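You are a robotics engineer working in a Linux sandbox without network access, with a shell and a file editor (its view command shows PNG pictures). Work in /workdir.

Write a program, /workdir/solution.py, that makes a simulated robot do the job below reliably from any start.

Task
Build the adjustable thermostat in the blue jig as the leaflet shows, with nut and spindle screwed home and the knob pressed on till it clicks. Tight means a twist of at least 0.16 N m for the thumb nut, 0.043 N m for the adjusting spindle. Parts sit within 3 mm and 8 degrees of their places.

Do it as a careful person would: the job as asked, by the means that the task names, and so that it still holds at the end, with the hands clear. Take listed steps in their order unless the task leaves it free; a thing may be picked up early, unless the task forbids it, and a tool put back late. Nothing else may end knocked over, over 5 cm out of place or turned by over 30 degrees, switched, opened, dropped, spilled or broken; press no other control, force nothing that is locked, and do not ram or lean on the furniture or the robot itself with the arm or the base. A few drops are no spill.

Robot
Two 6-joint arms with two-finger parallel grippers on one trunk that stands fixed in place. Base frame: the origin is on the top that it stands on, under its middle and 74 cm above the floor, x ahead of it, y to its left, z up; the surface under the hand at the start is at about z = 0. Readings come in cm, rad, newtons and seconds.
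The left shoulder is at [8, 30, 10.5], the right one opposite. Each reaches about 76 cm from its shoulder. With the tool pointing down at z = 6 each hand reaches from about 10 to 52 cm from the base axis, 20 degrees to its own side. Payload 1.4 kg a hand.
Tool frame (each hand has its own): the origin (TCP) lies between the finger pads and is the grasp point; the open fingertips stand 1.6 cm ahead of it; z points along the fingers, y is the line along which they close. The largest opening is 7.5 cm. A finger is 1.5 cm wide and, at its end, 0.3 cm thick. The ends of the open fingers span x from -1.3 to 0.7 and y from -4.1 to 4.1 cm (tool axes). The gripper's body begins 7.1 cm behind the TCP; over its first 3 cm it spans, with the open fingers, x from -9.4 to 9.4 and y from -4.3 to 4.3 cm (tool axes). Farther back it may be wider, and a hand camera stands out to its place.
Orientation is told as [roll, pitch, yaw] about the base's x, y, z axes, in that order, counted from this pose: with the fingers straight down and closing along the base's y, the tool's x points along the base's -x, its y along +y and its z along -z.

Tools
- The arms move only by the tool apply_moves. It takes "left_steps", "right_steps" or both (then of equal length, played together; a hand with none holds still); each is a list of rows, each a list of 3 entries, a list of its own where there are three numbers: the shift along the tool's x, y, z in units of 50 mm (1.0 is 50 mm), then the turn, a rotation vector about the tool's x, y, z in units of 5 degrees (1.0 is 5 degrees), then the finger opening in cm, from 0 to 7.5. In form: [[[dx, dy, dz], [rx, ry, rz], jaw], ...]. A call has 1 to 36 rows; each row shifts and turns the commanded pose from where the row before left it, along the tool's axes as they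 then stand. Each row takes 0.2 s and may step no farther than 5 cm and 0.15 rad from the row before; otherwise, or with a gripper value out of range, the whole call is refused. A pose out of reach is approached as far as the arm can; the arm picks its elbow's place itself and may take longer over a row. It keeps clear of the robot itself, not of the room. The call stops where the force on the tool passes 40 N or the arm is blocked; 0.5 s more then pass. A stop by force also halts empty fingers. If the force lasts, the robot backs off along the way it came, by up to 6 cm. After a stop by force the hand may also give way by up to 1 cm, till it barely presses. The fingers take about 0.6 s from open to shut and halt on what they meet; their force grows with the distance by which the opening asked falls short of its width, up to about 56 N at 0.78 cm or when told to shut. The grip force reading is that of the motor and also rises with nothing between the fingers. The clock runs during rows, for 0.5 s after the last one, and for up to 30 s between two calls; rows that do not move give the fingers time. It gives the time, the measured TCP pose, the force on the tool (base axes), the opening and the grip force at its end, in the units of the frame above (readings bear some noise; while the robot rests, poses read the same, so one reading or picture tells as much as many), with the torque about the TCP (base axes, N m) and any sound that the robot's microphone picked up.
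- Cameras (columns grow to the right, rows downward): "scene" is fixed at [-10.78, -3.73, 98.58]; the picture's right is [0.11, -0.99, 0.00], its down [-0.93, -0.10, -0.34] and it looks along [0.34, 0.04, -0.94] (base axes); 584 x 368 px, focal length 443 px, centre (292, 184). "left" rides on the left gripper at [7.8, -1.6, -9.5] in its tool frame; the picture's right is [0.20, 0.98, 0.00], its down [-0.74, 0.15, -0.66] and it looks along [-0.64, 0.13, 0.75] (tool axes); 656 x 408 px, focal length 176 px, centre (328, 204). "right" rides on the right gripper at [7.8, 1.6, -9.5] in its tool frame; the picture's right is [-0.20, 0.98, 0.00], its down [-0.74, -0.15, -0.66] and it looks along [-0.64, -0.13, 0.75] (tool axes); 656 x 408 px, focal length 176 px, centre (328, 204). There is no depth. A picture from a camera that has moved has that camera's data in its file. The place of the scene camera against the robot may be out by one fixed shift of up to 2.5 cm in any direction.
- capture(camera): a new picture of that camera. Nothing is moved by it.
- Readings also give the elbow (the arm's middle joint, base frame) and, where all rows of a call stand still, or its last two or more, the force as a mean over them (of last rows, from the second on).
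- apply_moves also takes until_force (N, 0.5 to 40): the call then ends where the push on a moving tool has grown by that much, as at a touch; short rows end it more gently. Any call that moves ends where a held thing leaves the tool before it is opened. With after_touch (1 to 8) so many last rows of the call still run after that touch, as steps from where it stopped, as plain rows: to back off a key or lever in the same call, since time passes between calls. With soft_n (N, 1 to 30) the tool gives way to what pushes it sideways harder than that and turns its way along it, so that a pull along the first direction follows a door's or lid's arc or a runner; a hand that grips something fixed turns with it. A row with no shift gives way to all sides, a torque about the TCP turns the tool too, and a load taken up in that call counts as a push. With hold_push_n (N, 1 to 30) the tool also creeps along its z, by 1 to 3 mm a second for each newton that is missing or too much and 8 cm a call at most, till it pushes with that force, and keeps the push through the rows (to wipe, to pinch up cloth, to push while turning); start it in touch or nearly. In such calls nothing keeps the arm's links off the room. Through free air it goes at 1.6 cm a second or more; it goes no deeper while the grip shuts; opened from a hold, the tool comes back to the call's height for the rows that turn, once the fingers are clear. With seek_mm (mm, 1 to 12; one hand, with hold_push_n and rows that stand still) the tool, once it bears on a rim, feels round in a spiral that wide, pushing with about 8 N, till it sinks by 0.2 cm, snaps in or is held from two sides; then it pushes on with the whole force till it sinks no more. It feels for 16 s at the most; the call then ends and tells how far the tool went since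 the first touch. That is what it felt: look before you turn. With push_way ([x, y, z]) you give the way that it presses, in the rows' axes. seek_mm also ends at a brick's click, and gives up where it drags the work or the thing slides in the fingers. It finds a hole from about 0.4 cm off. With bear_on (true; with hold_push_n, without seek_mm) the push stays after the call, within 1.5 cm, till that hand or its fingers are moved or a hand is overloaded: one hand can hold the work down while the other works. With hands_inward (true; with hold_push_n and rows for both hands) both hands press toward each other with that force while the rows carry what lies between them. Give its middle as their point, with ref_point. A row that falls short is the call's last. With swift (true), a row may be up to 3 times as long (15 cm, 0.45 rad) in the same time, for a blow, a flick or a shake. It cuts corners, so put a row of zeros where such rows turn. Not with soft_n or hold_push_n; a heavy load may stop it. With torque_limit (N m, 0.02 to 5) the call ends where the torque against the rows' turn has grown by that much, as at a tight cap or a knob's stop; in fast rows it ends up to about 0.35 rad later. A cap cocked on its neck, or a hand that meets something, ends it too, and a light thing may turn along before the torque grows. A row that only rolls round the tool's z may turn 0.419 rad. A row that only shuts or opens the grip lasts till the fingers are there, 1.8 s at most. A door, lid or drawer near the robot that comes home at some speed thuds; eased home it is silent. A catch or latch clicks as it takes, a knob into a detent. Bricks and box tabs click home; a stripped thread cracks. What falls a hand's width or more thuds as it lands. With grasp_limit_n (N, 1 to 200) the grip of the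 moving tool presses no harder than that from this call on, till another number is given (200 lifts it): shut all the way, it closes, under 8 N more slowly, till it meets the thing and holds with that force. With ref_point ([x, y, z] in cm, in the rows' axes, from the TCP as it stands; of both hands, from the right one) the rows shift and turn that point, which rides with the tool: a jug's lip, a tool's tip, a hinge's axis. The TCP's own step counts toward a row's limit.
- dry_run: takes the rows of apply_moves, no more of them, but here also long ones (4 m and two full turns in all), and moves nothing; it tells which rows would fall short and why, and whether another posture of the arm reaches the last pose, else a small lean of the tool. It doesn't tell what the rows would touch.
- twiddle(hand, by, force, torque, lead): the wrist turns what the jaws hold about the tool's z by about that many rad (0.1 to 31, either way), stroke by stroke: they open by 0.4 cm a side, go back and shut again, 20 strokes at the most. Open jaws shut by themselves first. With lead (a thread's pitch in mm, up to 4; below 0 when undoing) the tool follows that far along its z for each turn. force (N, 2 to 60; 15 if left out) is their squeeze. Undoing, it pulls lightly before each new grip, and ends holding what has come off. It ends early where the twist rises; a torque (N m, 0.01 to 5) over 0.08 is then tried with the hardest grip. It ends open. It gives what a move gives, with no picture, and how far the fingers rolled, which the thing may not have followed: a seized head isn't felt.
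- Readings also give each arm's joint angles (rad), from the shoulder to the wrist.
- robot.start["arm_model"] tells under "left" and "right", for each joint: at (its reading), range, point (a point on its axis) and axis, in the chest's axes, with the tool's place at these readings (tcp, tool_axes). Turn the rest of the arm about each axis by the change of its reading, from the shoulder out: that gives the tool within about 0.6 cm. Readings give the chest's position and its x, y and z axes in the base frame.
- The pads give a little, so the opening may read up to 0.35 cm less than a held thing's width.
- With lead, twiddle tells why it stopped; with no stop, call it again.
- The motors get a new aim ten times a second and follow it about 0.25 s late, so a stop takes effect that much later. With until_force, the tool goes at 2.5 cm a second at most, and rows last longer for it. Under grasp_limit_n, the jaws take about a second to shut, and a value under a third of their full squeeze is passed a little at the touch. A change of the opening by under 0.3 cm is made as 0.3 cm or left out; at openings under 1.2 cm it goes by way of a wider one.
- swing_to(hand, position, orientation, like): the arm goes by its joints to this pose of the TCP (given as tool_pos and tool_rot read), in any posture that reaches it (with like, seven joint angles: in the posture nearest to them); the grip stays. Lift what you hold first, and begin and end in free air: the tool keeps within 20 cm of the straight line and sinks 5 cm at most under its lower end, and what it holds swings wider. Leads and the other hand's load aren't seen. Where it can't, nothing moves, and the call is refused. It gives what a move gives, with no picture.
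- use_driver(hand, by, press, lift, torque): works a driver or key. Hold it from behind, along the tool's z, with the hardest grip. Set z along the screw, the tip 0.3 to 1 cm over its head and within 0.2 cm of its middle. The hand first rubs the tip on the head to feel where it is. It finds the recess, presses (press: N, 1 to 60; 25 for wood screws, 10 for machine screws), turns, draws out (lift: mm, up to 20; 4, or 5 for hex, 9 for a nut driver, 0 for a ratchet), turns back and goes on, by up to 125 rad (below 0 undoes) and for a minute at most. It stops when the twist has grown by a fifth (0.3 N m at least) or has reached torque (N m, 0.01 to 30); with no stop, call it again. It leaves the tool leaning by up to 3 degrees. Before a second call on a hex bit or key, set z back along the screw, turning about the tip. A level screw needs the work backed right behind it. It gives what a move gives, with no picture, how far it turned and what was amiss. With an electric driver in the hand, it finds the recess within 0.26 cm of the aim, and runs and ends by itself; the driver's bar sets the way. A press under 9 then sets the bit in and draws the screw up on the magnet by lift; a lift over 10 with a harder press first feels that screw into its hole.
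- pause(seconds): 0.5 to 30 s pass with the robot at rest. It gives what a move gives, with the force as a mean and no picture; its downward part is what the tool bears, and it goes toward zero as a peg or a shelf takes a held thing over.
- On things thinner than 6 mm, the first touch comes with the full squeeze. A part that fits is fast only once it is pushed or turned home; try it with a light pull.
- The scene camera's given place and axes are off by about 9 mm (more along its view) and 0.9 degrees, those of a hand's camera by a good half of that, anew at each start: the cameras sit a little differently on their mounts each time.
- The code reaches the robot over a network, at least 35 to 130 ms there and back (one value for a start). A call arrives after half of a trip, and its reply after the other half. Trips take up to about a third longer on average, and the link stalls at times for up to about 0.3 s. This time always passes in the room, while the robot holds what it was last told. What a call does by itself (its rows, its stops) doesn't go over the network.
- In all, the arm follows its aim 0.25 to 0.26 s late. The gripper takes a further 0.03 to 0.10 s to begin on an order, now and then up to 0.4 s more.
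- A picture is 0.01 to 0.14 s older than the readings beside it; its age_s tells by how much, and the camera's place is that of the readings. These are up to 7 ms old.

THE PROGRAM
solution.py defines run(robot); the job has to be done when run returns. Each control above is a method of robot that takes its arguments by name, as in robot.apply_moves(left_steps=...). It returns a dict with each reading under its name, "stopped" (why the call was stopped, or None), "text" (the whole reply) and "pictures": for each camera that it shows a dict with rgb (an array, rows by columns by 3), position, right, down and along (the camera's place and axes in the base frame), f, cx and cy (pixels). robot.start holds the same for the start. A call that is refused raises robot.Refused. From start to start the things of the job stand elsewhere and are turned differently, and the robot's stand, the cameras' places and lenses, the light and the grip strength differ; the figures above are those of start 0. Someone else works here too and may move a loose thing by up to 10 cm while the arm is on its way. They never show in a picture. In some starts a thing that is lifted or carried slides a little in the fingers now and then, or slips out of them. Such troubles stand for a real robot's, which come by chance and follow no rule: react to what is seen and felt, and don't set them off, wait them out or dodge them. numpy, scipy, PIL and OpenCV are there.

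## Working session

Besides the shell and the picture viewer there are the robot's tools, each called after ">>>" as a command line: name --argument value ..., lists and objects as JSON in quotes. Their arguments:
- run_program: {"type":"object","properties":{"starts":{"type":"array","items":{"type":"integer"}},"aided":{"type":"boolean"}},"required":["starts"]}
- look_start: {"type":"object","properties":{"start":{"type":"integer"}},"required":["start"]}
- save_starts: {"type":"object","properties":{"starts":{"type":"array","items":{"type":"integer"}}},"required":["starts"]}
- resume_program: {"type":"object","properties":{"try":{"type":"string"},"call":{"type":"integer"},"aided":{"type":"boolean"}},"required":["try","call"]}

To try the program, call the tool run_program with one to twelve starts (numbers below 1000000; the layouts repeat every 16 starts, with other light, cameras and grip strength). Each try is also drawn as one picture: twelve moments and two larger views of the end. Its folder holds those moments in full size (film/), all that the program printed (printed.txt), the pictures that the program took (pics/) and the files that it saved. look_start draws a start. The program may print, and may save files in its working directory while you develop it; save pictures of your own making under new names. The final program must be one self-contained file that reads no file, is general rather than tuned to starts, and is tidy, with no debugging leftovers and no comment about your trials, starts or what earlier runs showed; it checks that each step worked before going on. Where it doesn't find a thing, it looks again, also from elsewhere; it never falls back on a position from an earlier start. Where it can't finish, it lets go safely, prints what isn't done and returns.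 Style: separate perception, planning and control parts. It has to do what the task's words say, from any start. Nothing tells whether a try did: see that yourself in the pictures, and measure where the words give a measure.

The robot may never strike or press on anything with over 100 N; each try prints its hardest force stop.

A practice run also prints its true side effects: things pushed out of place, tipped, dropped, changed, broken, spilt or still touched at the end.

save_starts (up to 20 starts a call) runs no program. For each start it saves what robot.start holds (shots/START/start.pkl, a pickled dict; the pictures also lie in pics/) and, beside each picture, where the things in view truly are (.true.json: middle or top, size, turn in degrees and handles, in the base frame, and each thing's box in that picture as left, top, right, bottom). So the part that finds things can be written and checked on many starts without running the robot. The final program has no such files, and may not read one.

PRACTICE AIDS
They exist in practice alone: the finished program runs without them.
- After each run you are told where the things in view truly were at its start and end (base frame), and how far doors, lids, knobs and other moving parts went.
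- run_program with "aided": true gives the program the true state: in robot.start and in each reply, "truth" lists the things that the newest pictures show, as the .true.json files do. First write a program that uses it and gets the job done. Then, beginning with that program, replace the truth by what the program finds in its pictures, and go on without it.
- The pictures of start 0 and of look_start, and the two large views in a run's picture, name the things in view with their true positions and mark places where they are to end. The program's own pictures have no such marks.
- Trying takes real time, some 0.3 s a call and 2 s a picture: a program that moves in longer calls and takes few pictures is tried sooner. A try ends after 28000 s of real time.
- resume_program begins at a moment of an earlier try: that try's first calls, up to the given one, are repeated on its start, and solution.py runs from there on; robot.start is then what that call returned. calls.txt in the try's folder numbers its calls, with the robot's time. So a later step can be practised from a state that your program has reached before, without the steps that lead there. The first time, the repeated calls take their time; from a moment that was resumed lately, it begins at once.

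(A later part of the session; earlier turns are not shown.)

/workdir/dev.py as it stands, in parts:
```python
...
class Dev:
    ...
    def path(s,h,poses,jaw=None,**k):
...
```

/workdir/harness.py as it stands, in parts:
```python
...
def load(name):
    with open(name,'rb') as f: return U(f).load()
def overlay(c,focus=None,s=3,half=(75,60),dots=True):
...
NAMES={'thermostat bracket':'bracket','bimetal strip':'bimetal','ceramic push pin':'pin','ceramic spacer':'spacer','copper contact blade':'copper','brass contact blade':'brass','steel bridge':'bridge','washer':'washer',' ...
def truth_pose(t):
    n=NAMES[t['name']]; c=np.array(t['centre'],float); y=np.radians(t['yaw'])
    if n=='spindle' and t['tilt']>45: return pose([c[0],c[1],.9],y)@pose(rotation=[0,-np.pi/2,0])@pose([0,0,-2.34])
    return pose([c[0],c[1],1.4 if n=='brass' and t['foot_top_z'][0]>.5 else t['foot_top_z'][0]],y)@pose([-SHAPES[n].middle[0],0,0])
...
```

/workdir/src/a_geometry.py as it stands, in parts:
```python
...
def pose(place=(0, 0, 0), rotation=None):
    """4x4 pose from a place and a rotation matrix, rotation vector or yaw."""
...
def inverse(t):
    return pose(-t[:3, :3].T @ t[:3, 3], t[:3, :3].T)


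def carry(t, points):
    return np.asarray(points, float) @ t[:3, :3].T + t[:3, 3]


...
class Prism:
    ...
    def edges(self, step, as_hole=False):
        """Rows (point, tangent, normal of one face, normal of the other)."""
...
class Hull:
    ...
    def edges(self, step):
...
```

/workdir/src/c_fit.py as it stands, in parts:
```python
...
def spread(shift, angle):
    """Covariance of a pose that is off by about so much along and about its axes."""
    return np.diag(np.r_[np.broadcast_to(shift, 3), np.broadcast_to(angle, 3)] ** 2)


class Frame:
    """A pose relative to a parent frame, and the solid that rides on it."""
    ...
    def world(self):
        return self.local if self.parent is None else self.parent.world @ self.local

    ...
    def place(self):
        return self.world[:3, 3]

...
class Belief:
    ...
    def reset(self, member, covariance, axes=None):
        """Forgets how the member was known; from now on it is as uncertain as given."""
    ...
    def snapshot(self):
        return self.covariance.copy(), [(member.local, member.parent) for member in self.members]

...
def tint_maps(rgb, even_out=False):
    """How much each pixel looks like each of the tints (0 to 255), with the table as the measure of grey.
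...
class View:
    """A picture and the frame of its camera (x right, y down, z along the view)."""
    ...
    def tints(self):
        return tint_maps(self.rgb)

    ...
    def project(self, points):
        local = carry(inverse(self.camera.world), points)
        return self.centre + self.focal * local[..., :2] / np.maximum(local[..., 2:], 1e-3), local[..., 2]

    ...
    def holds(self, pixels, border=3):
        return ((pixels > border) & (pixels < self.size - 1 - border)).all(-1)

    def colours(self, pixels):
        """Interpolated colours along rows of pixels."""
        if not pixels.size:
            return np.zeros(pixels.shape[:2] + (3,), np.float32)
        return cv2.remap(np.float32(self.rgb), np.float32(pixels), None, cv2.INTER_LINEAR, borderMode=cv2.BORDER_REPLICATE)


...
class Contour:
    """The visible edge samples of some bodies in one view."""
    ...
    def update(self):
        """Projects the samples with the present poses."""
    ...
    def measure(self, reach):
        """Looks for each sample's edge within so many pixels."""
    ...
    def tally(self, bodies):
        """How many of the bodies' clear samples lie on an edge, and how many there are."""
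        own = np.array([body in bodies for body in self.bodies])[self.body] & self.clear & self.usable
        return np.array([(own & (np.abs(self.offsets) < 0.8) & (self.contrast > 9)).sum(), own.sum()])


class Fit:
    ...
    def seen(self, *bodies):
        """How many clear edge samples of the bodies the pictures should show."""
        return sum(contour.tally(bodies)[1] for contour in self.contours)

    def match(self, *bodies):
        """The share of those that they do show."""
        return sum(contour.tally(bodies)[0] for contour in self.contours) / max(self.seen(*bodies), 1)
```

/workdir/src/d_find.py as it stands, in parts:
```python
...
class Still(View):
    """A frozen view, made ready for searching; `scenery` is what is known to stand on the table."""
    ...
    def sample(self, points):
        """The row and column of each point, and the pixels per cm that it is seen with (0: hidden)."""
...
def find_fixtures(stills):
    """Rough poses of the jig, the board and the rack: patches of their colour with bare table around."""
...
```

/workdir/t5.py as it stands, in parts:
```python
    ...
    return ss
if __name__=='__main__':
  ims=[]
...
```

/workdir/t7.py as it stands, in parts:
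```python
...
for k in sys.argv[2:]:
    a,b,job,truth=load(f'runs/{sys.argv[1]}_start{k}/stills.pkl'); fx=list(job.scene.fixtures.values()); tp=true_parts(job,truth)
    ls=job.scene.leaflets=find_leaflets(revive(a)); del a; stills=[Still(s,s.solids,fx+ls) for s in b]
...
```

```bash
cd /workdir && cat > t8.py <<'EOF'
from harness import *
s,views=load(sys.argv[1]+'/scenery.pkl'); views=views[:8]
fixtures = {name: Frame(np.eye(4), None, SHAPES[name], name) for name in LEVELS}
for f in fixtures.values(): s.belief.reset(f, spread((2, 2, 1e-3), (1e-4, 1e-4, 0.05)))
before=s.belief.snapshot()
for it in range(4):
    found=find_fixtures([Still(v) for v in views]); print({k:v[:2,3] for k,v in found.items()})
    s.belief.covariance=before[0].copy()
    for n,w in found.items(): fixtures[n].put(w)
    fit=Fit(s.belief,[(v,list(fixtures.values())) for v in views])
    print({k:(f.place[:2],round(fit.match(f),2),fit.seen(f)) for k,f in fixtures.items()},[ (round(c.tally(list(fixtures.values()))[0]/max(1,c.tally(list(fixtures.values()))[1]),2)) for c in fit.contours])
ims=[overlay(c,None,1) for c in fit.contours]
cv2.imwrite('v/a.png',np.vstack([np.hstack(ims[i:i+2]) for i in range(0,8,2)]))
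EOF
./py t8.py runs/022_start7
```

```text
{'jig': array([22.,  2.]), 'board': array([ 24. , -20.5]), 'rack': array([26.5, 21.5])}
{'jig': (array([22.91,  1.07]), np.float64(0.93), np.int64(646)), 'board': (array([ 26.92, -18.9 ]), np.float64(0.88), np.int64(1016)), 'rack': (array([27.42, 21.18]), np.float64(0.75), np.int64(1052))} [np.float64(0.82), np.float64(0.76), np.float64(0.78), np.float64(0.0), np.float64(0.94), np.float64(0.94), np.float64(0.82), np.float64(0.0)]
{'jig': array([23.,  1.]), 'board': array([ 27., -19.]), 'rack': array([27., 21.])}
{'jig': (array([22.92,  1.01]), np.float64(0.93), np.int64(643)), 'board': (array([ 26.9 , -18.98]), np.float64(0.87), np.int64(1018)), 'rack': (array([27.45, 21.13]), np.float64(0.75), np.int64(1054))} [np.float64(0.82), np.float64(0.76), np.float64(0.78), np.float64(0.0), np.float64(0.94), np.float64(0.94), np.float64(0.81), np.float64(0.0)]
{'jig': array([23.,  1.]), 'board': array([ 27., -19.]), 'rack': array([27., 21.])}
{'jig': (array([22.93,  1.  ]), np.float64(0.93), np.int64(643)), 'board': (array([ 26.91, -18.99]), np.float64(0.87), np.int64(1018)), 'rack': (array([27.47, 21.12]), np.float64(0.74), np.int64(1053))} [np.float64(0.81), np.float64(0.76), np.float64(0.77), np.float64(0.0), np.float64(0.94), np.float64(0.94), np.float64(0.8), np.float64(0.0)]
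{'jig': array([23.,  1.]), 'board': array([ 27., -19.]), 'rack': array([27.5, 21. ])}
{'jig': (array([22.96,  0.97]), np.float64(0.93), np.int64(641)), 'board': (array([ 26.94, -19.02]), np.float64(0.87), np.int64(1019)), 'rack': (array([27.51, 21.09]), np.float64(0.75), np.int64(1053))} [np.float64(0.82), np.float64(0.76), np.float64(0.78), np.float64(0.0), np.float64(0.94), np.float64(0.94), np.float64(0.81), np.float64(0.0)]
```

View /workdir/v/a.png

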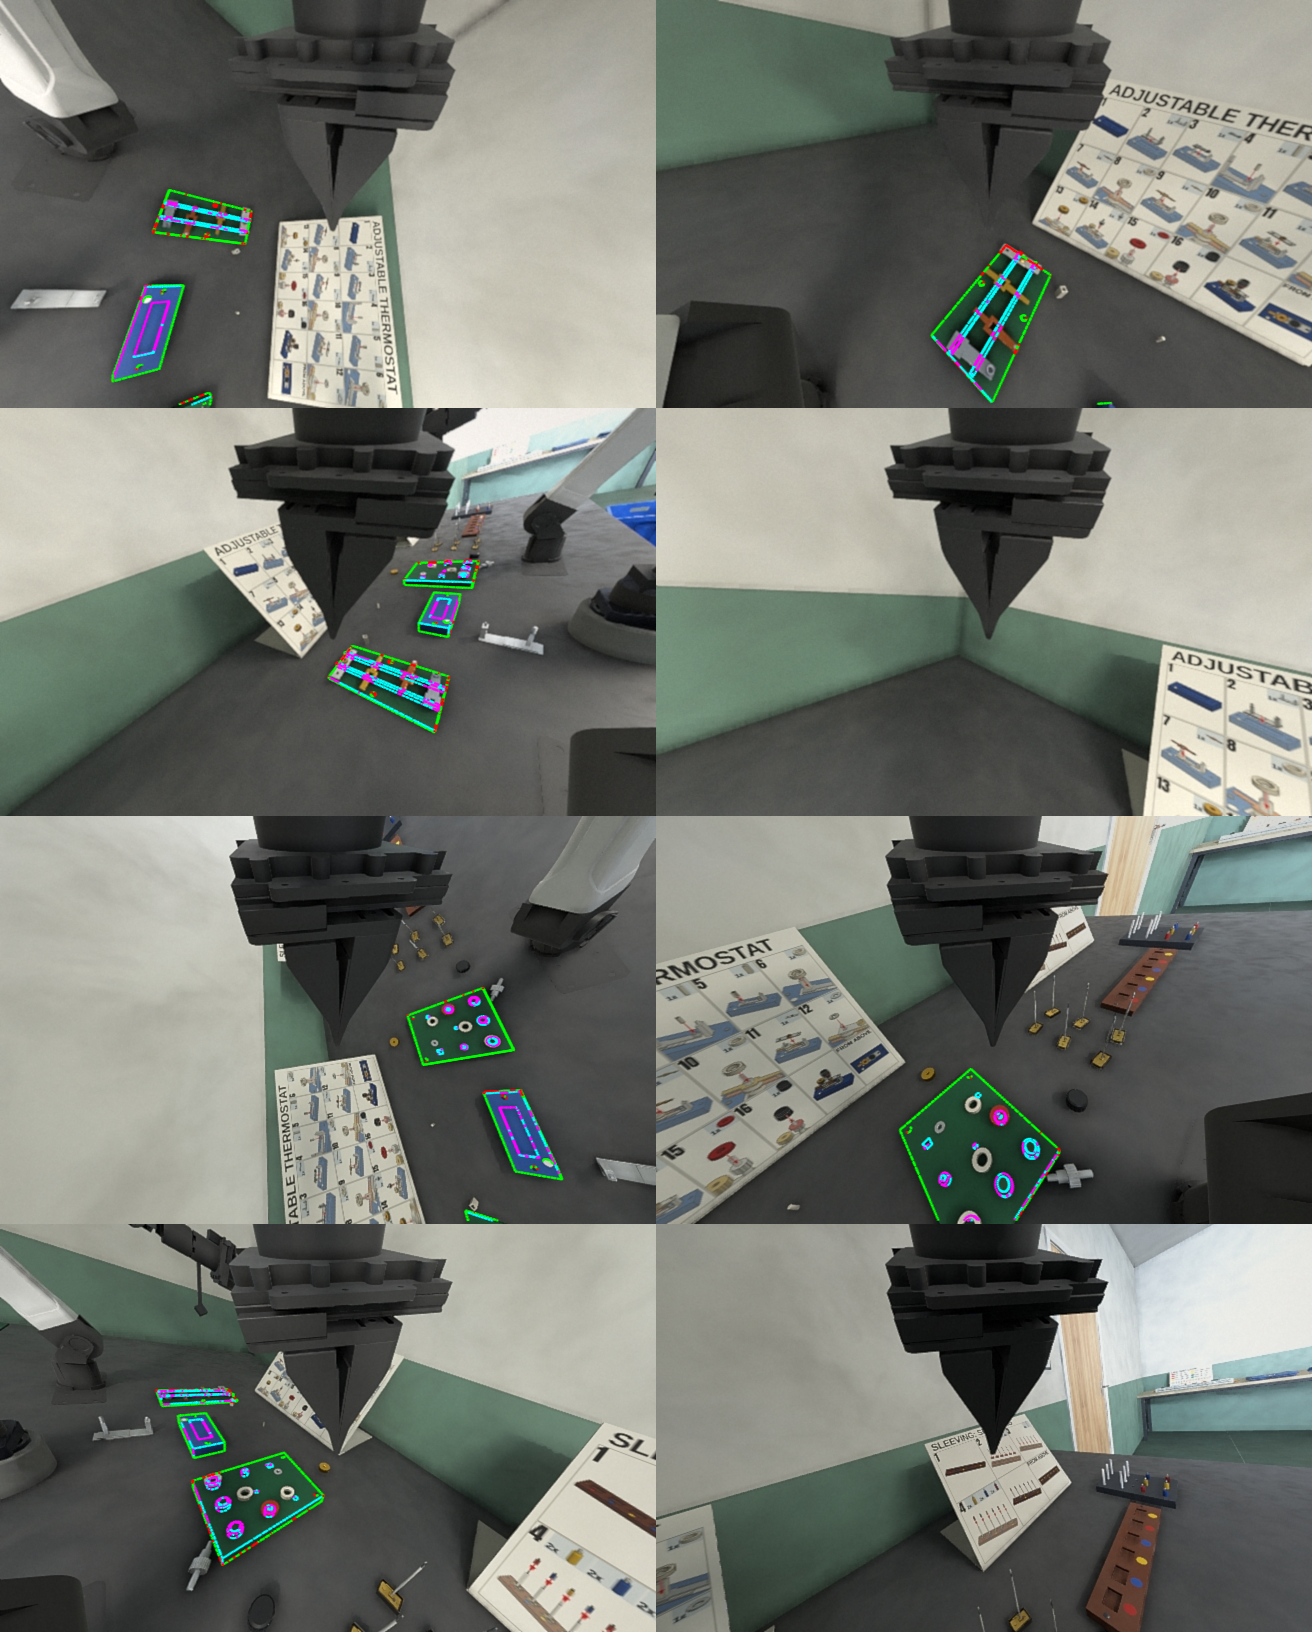

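```bash
cd /workdir && grep -E "IDENT|viewpoint|look|REFIT" runs/022_start12/log.txt | sed -n '41,90p' | cut -c1-200
```

```text
[155 168s] IDENT bracket 20 7.1s ['1.41', '1.33', '1.03'] 2 [14.07 14.1   0.01] -23/0 T[13.9, 14.2, 2.1] -22/0 z[0.0, 4.2]
[155 175s] IDENT bridge 20 7.4s ['1.34', '1.16', '0.66'] 0 [33.05 28.69  1.49] -87/2 T[32.9, 26.4, 1.8] -87/0 z[1.4, 2.1]
[155 182s] IDENT bimetal 20 6.7s ['1.40', '0.82', '0.76'] 0 [19.49 25.86  1.86] -88/18 T[19.2, 24.1, 1.7] -88/18 z[0.5, 2.9]
[155 185s] IDENT copper 20 3.2s ['1.31', '1.00', '0.77'] 0 [23.21 26.62  1.45] -86/1 T[22.9, 26.5, 1.6] -86/0 z[1.4, 1.8]
[155 191s] IDENT brass 20 5.3s ['1.44', '1.22', '0.91'] 0 [29.49 26.33  1.5 ] -90/0 T[29.2, 25.8, 1.4] -90/0 z[1.1, 1.6]
[155 197s] IDENT spindle 20 6.1s ['1.30', '1.00', '0.77'] 0 [11.94 -4.73  0.9 ] -5/90 T[13.9, -5.5, 0.9] 155/90 z[0.0, 1.8]
[155 200s] IDENT spacer 20 3.0s ['1.29', '1.29', '1.28'] 0 [ 20.52 -14.16   2.41] 0/0 T[20.5, -14.0, 2.7] -90/0 z[2.4, 3.0]
[155 202s] IDENT spacer 20 2.4s ['1.29', '1.28', '0.86'] 0 [ 31.36 -14.08   1.6 ] -0/0 T[31.3, -13.9, 1.9] -63/0 z[1.6, 2.2]
[155 205s] IDENT spacer 20 2.6s ['1.28', '0.86', '0.77'] 0 [ 24.35 -13.63   1.61] 0/0 T[24.3, -13.5, 1.9] -86/0 z[1.6, 2.2]
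[155 207s] IDENT ring 20 2.1s ['1.24', '0.87', '0.28'] 0 [ 25.34 -18.57   2.4 ] -0/0 T[25.3, -18.4, 2.6] -90/0 z[2.4, 2.8]
[155 209s] IDENT nut 20 1.9s ['1.26', '0.94', '0.93'] 0 [35.42 -2.24  0.  ] 0/0 T[35.3, -2.1, 0.6] 121/0 z[0.0, 1.2]
[155 212s] IDENT knob 20 3.6s ['1.28', '0.57', '0.46'] 0 [ 33.64 -25.41  -0.  ] -0/0 T[33.5, -25.1, 0.9] -126/0 z[0.0, 1.7]
[155 215s] IDENT washer 20 2.9s ['1.42', '0.74', '0.66'] 0 [25.45 -9.72  2.4 ] -0/0 T[25.3, -9.6, 2.5] -90/0 z[2.4, 2.6]
[155 219s] IDENT tube 20 3.5s ['1.24', '1.00', '0.29'] 0 [40.65 15.28  0.  ] 18/0 T[40.4, 15.5, 1.0] -71/0 z[0.0, 2.1]
[155 221s] IDENT pin 20 2.2s ['1.21', '0.66', '0.55'] 0 [ 5.74 -5.58 -0.  ] -0/0 T[5.6, -5.5, 0.7] -152/0 z[0.0, 1.3]
[157 230s] viewpoint left 7.7s [14.06 14.    1.  ] [-0.75  5.29 12.15]
[160 233s]   look21 jig=0.98/191 board=0.99/108 l[0.3 0.4 -0.0|-3 -6 -5]
[162 235s] viewpoint left 1.3s [14.12 14.08  1.  ] [ 0.31 -2.26 13.14]
[165 239s]   look22 board=0.78/59 l[-2.0 -1.3 0.4|-5 -6 -0]
[165 242s] IDENT bracket 22 2.9s ['0.79', '0.77', '0.65'] 2 [44.46 12.05 -0.  ] 93/0 T[13.9, 14.2, 2.1] -22/0 z[0.0, 4.2]
[167 244s] viewpoint left 1.8s [44.46 12.    1.  ] [-3.11  3.36 12.22]
[170 248s]   look23 jig=0.75/246 l[-0.6 -0.6 0.6|-7 -5 -2]
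[176 253s] viewpoint right 0.4s [45.45 12.    1.  ] [-1.33 -2.18 13.19]
[180 258s]   look24 jig=0.77/31 rack=0.79/29 r[1.0 -1.3 -2.3|7 6 -7]
[186 263s] viewpoint left 0.5s [45.45 12.    1.  ] [-6.03 -4.07 11.04]
[189 266s]   look25 rack=0.88/163 l[0.7 1.8 -0.8|2 5 5]
[191 267s] viewpoint left 0.5s [44.62 12.08  1.  ] [-3.42  1.06 13.54]
[194 270s]   look26 rack=0.87/284 l[0.1 -0.8 0.1|-3 -2 5]
[199 273s] viewpoint right 0.3s [45.54 12.17  1.  ] [-1.16 -5.66 13.01]
[203 277s] REFIT [''] 0.56 -> 0.56 [0.6 0.9 -1.2|4 -1 -2]
[203 277s]   look27 jig=0.46/61 rack=0.83/23 r[0.6 0.9 -1.2|4 -1 -2]
[209 283s] viewpoint left 0.5s [45.54 12.17  1.  ] [-6.02  3.57 11.19]
[212 287s]   look28 jig=0.47/154 board=0.89/202 l[-0.8 -1.0 -0.4|-6 -5 -2]
[212 291s] IDENT bracket 28 3.6s ['0.96', '0.81', '0.79'] 1 [44.17 12.19 -0.  ] -88/0 T[13.9, 14.2, 2.1] -22/0 z[0.0, 4.2]
[223 318s] viewpoint left 0.5s [39.34 13.72  1.  ] [-11.41   5.61  17.3 ]
[226 322s]   look29 jig=0.97/200 rack=0.75/299 l[-1.4 -0.4 0.3|-8 7 3]
[228 322s] viewpoint left 0.5s [41.57 23.98  1.  ] [-7.08  4.37 16.27]
[230 325s]   look30 jig=0.87/132 rack=0.88/302 l[-0.6 -0.4 0.9|-13 6 1]
[230 326s] IDENT bracket 2 0.9s ['0.72', '0.65', '0.55'] 2 None
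[232 327s] viewpoint left 1.0s [44.32 11.8   1.  ] [-1.2   2.86 13.29]
[235 330s] REFIT [''] 0.29 -> 0.29 [-0.2 -0.4 0.4|-5 1 9]
[235 330s]   look31 rack=0.29/86 l[-0.2 -0.4 0.4|-5 1 9]
[240 334s] viewpoint right 0.4s [45.38 11.75  1.  ] [-2.13 -5.07 12.77]
[244 339s]   look32 jig=0.94/208 rack=0.93/56 r[-0.4 0.4 -0.2|2 -5 2]
[250 345s] viewpoint left 0.5s [45.42 11.68  1.  ] [-6.11  3.93 11.28]
[253 349s]   look33 jig=0.71/138 board=0.90/262 l[-1.8 -0.1 0.2|-3 -2 4]
[255 350s] viewpoint left 0.6s [44.25 12.    1.  ] [-4.91  6.38 10.68]
[257 351s]   look34 jig=0.77/295 board=0.77/116 l[-0.4 -0.1 -0.1|-1 1 -1]
[262 356s] viewpoint right 0.4s [45.39 11.75  1.  ] [-0.61 -3.92 12.96]
[266 361s]   look35 jig=1.00/24 rack=0.89/112 r[-1.5 0.2 0.5|3 -4 -4]
```

```bash
cd /workdir && cat > t9.py <<'EOF'
from harness import *
def stills_of(run):
    s,st,truth=load(run+'/stills.pkl')
    out=[]
    for x in st:
        v=View.__new__(View); v.__dict__.update({k:w for k,w in x.__dict__.items() if k not in('ranges',)})
        out.append(Still(v,[*s.fixtures.values(),*s.leaflets]))
    return s,out,truth
def truth_parts(s,truth):
    jig=s.fixtures['jig']; p=jig.place
    true=np.array([27.5 if p[0]>24.5 else 22.5,np.round((p[1]-1)/5)*5+1,0]); fix=jig.world@inverse(pose(true,-np.pi/2))
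    return [Frame(fix@truth_pose(t),None,SHAPES[NAMES[t['name']]],NAMES[t['name']]) for t in truth.values() if t['name'] in NAMES]
def crops(stills,part,n=6,k=4,half=40):
    pts=carry(part.world,part.shape.edges[::len(part.shape.edges)//16,:3])
    sh=np.array([np.percentile(x.sample(pts)[1],25) for x in stills]); ims=[]
    for i in np.argsort(-sh)[:n]:
        x=stills[i]; c=Contour(x,[part]); c.measure(1.5)
        ims.append(np.vstack([overlay(c,part.middle,k,(half,half),dots=d) for d in (False,True)])); cv2.putText(ims[-1],f'{i} {sh[i]:.1f}',(3,14),0,.5,(0,255,255),1)
    return np.hstack(ims)
if __name__=='__main__':
    s,stills,truth=stills_of(sys.argv[1]); name=sys.argv[2]
    part=next(p for p in truth_parts(s,truth) if p.name==name)
    cv2.imwrite('v/a.png',crops(stills,part,half=int(sys.argv[3]),k=int(sys.argv[4]),n=int(sys.argv[5])))
EOF
./py t9.py runs/022_start12 bracket 70 2 5; cp v/a.png v/b.png; ./py t9.py runs/022_start14 knob 25 4 6
```

```text
(no output)
```

View /workdir/v/b.png

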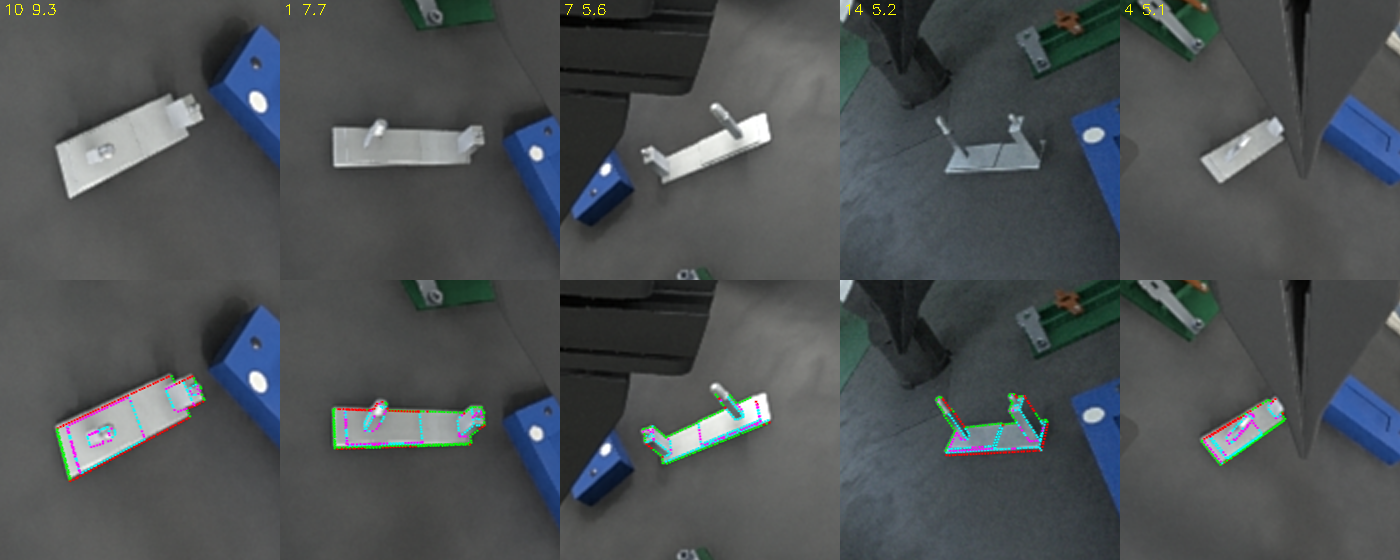

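View /workdir/v/a.png

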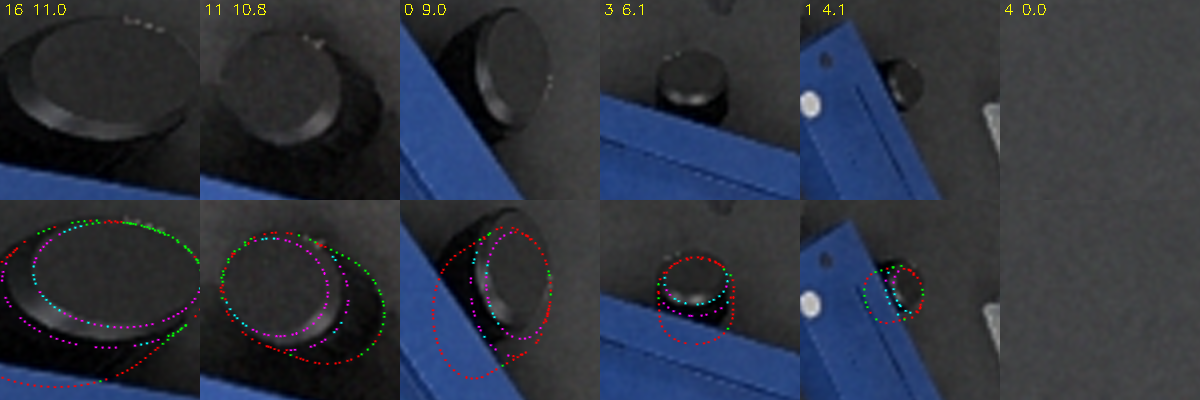

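```bash
cd /workdir && cat > t10.py <<'EOF'
from t9 import *
s,stills,truth=stills_of('runs/022_start12')
part=next(p for p in truth_parts(s,truth) if p.name=='bracket')
pts=carry(part.world,part.shape.edges[::len(part.shape.edges)//16,:3])
ims=[]
for i in (20,21):
    x=stills[i]; print(x.sample(pts)[1].round(0)); c=Contour(x,[part]); c.measure(1.5); ims.append(overlay(c,None,1))
    ims.append(np.repeat(np.uint8(np.where(cv2.resize(x.ranges,tuple(x.size),interpolation=0)<0,128,x.tints[...,LIGHT]))[::-1,::-1,None],3,2))
cv2.imwrite('v/a.png',np.vstack([np.hstack(ims[:2]),np.hstack(ims[2:])]))
EOF
./py t10.py
```

```text
Traceback (most recent call last):
  File "/workdir/t10.py", line 7, in <module>
    x=stills[i]; print(x.sample(pts)[1].round(0)); c=Contour(x,[part]); c.measure(1.5); ims.append(overlay(c,None,1))
      ~~~~~~^^^
IndexError: list index out of range
```

View /workdir/v/a.png

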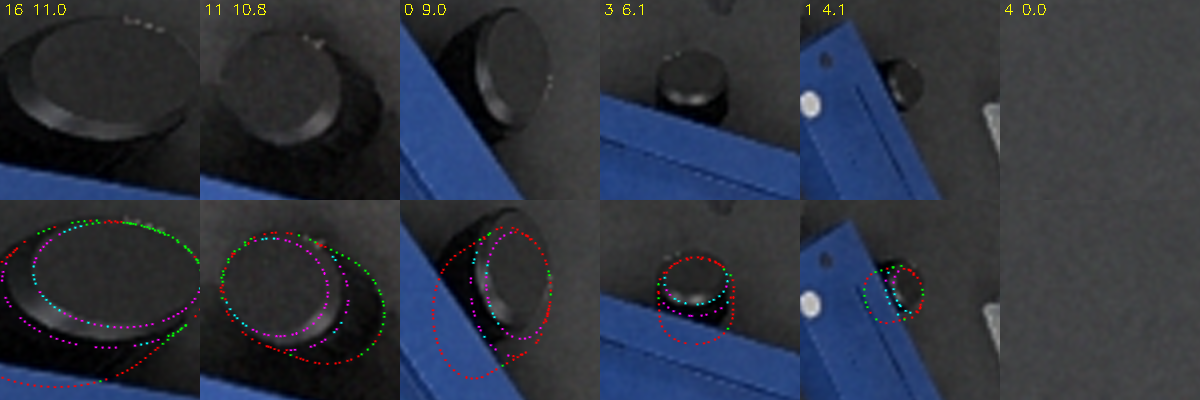

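```bash
cd /workdir && ls runs/022_start12/pics | grep -E "^1(5[5-9]|6[0-7]).*png"; ./py - <<'EOF'
from harness import *
import glob
fs=[f for f in sorted(glob.glob('runs/022_start12/pics/*.png')) if 158<=int(f.split('/')[-1].split('_')[0])<=167]
ims=[]
for f in fs[:2]:
    im=cv2.imread(f); t=tint_maps(im[...,::-1],True)
    ims.append(np.hstack([im,np.repeat(t[...,LIGHT,None],3,2)])[::-1])
cv2.imwrite('v/a.png',np.vstack(ims))
EOF
```

```text
158_right.png
163_right.png
```

View /workdir/v/a.png

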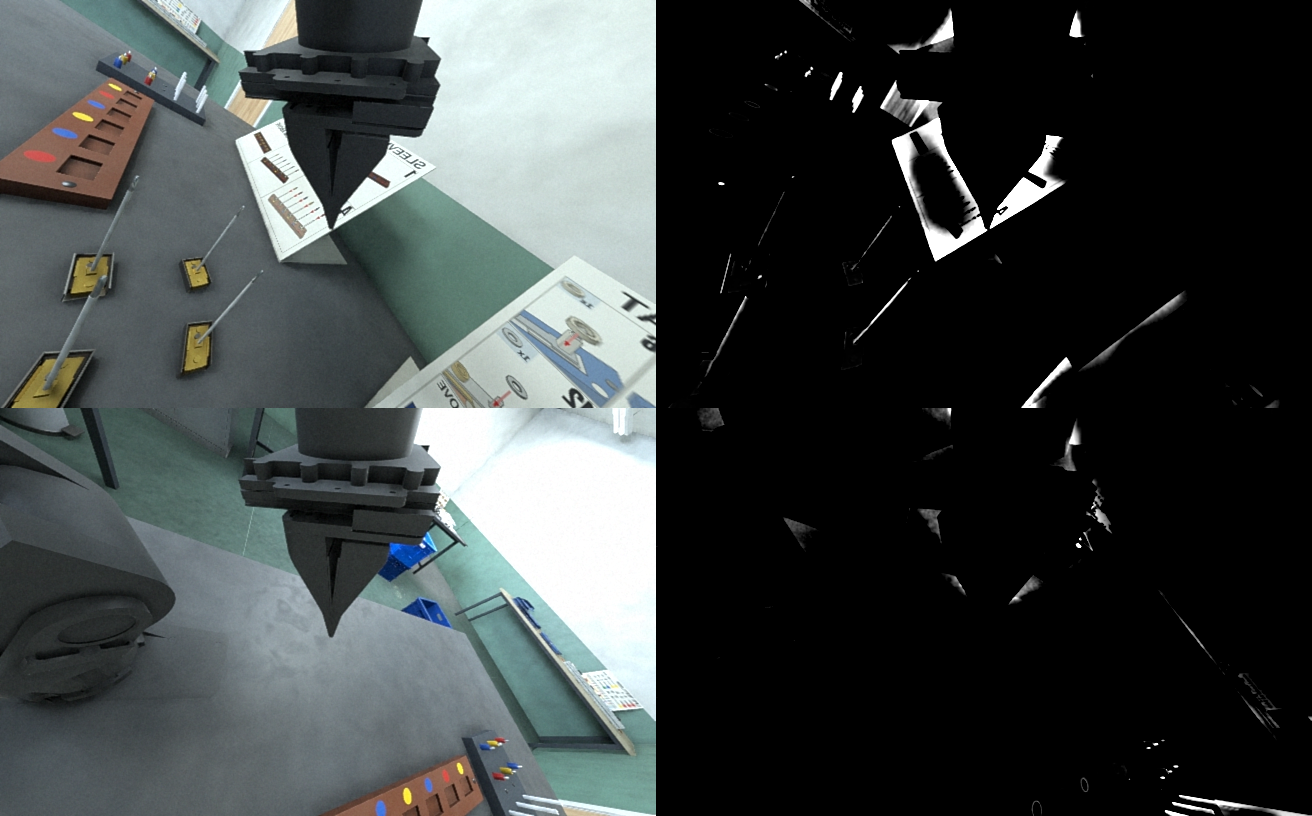

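```bash
cd /workdir && ./py - <<'EOF'
from harness import *
import glob
fs=[f for f in sorted(glob.glob('runs/022_start12/pics/*left.png')) if 164<=int(f.split('/')[-1].split('_')[0])<=200]
print(fs)
ims=[]
for f in fs[:2]:
    im=cv2.imread(f); t=tint_maps(im[...,::-1],True)
    ims.append(np.hstack([im,np.repeat(t[...,LIGHT,None],3,2)])[::-1])
cv2.imwrite('v/a.png',cv2.resize(np.vstack(ims),None,fx=.75,fy=.75))
EOF
```

```text
['runs/022_start12/pics/184_left.png', 'runs/022_start12/pics/190_left.png', 'runs/022_start12/pics/196_left.png']
```

View /workdir/v/a.png

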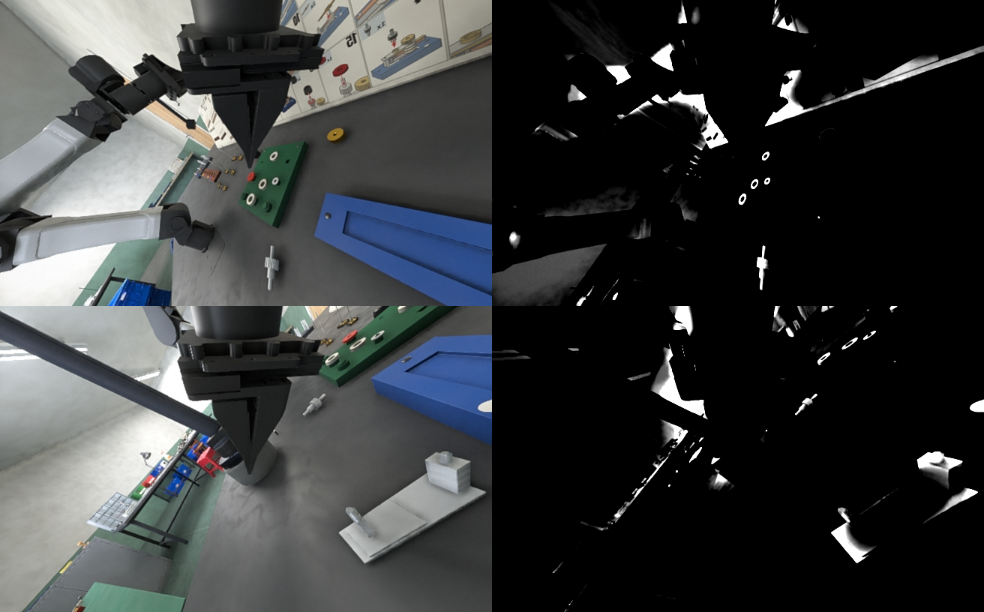

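```bash
cd /workdir && cp -r src old/src_1130 && cat > t11.py <<'EOF'
from t9 import *
# knob wall / surroundings brightness statistics
for run in sorted(glob.glob('runs/02[12]_start*')):
    if not os.path.exists(run+'/stills.pkl'): continue
    s,st,truth=load(run+'/stills.pkl')
    k=next((p for p in s.parts if p.name=='knob'),None); kt=next((p for p in truth_parts(s,truth) if p.name=='knob'),None)
    if k is None or np.linalg.norm(k.place-kt.place)>1: k=kt
    out=[]
    for x in st:
        t=x.camera.place-k.place; el=np.degrees(np.arctan2(t[2],np.hypot(*t[:2]))); a=np.arctan2(t[1],t[0])
        sh=x.sample(k.place[None]+[0,0,1])[1][0] if 0 else None
        rgb=np.float32(x.rgb); few=rgb[::4,::4].reshape(-1,3); plain=few[(np.ptp(few,axis=1)<.3*few.max(1))&(few.max(1)>40)&(few.max(1)<175)]; tb=np.median(plain,axis=0).sum()
        def b(r,z,ph):
            pts=k.place+np.array([(r*np.cos(a+p),r*np.sin(a+p),z) for p in ph]); px,d=x.project(pts)
            if not x.holds(px).all() or d.min()<1 or (x.ranges[(px[:,1]//4).astype(int),(px[:,0]//4).astype(int)]<np.linalg.norm(t)-2).any(): return np.nan
            return np.median(x.colours(px[None])[0].sum(1))/tb
        w=b(1.28,.75,np.linspace(-.8,.8,7))
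        if np.isfinite(w) and np.linalg.norm(t)<36: out.append(f'{el:.0f}°/{np.linalg.norm(t):.0f}: w{w:.2f} top{b(.5,1.7,np.arange(6)):.2f} foot{b(1.8,0,np.linspace(-.8,.8,7)):.2f} side{b(1.8,0,[1.3,1.5,-1.3,-1.5]):.2f} far{b(3.2,0,[1,1.5,-1,-1.5]):.2f}')
    print(run[5:],' | '.join(out[:5]))
EOF
./py t11.py
```

```text
021_start12 57°/22: w0.26 top0.59 foot0.86 side0.79 far0.85 | 51°/27: w0.25 top0.67 foot0.84 side0.80 far0.94 | 38°/30: w0.17 top0.71 foot0.78 side0.75 far0.99
021_start2 63°/24: w0.30 top0.57 foot0.78 side0.79 far0.94 | 41°/27: w0.12 top0.45 foot0.55 side0.59 farnan | 43°/27: w0.18 top0.62 foot0.74 side0.81 far0.97 | 43°/34: w0.16 top0.58 foot0.63 side0.67 farnan | 49°/23: w0.16 top0.58 foot0.75 side0.71 far0.82
022_start0 45°/33: w0.25 top0.69 foot1.01 side0.89 far1.07 | 39°/29: w0.11 top1.44 foot0.85 side1.06 far1.30 | 70°/24: w0.45 top0.58 foot0.90 side0.90 far1.04 | 71°/28: w0.32 top0.64 foot0.95 side0.83 far1.05 | 41°/29: w0.07 top2.23 foot0.96 side1.26 far1.52
022_start1 48°/24: w0.14 top0.52 foot0.67 side0.58 far0.75 | 52°/24: w0.30 top0.68 footnan sidenan farnan | 43°/33: w0.26 top0.60 foot0.74 sidenan farnan
022_start12 38°/36: w0.20 top0.87 foot0.93 sidenan farnan | 36°/31: w0.08 top0.51 foot0.47 side0.66 far0.78 | 47°/26: w0.22 top0.54 footnan sidenan farnan | 41°/32: w0.21 top0.66 foot0.94 side0.85 far1.04
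022_start14 48°/25: w1.44 top0.74 footnan sidenan farnan | 41°/35: w1.08 top0.50 footnan side1.06 farnan | 50°/26: w1.16 top0.56 footnan sidenan farnan | 62°/21: w0.17 top0.53 foot0.41 side0.42 farnan | 56°/21: w0.08 top0.63 footnan side0.48 farnan
022_start15 37°/36: w0.16 top0.58 foot0.75 side0.69 far0.84 | 37°/31: w0.28 top0.62 foot0.94 side0.92 far1.07 | 49°/24: w0.24 top0.48 foot0.76 side0.76 far0.88 | 39°/32: w0.23 top0.65 foot0.88 side0.85 far1.01
022_start3 50°/26: w0.09 top1.62 foot0.68 side1.25 far1.14
```

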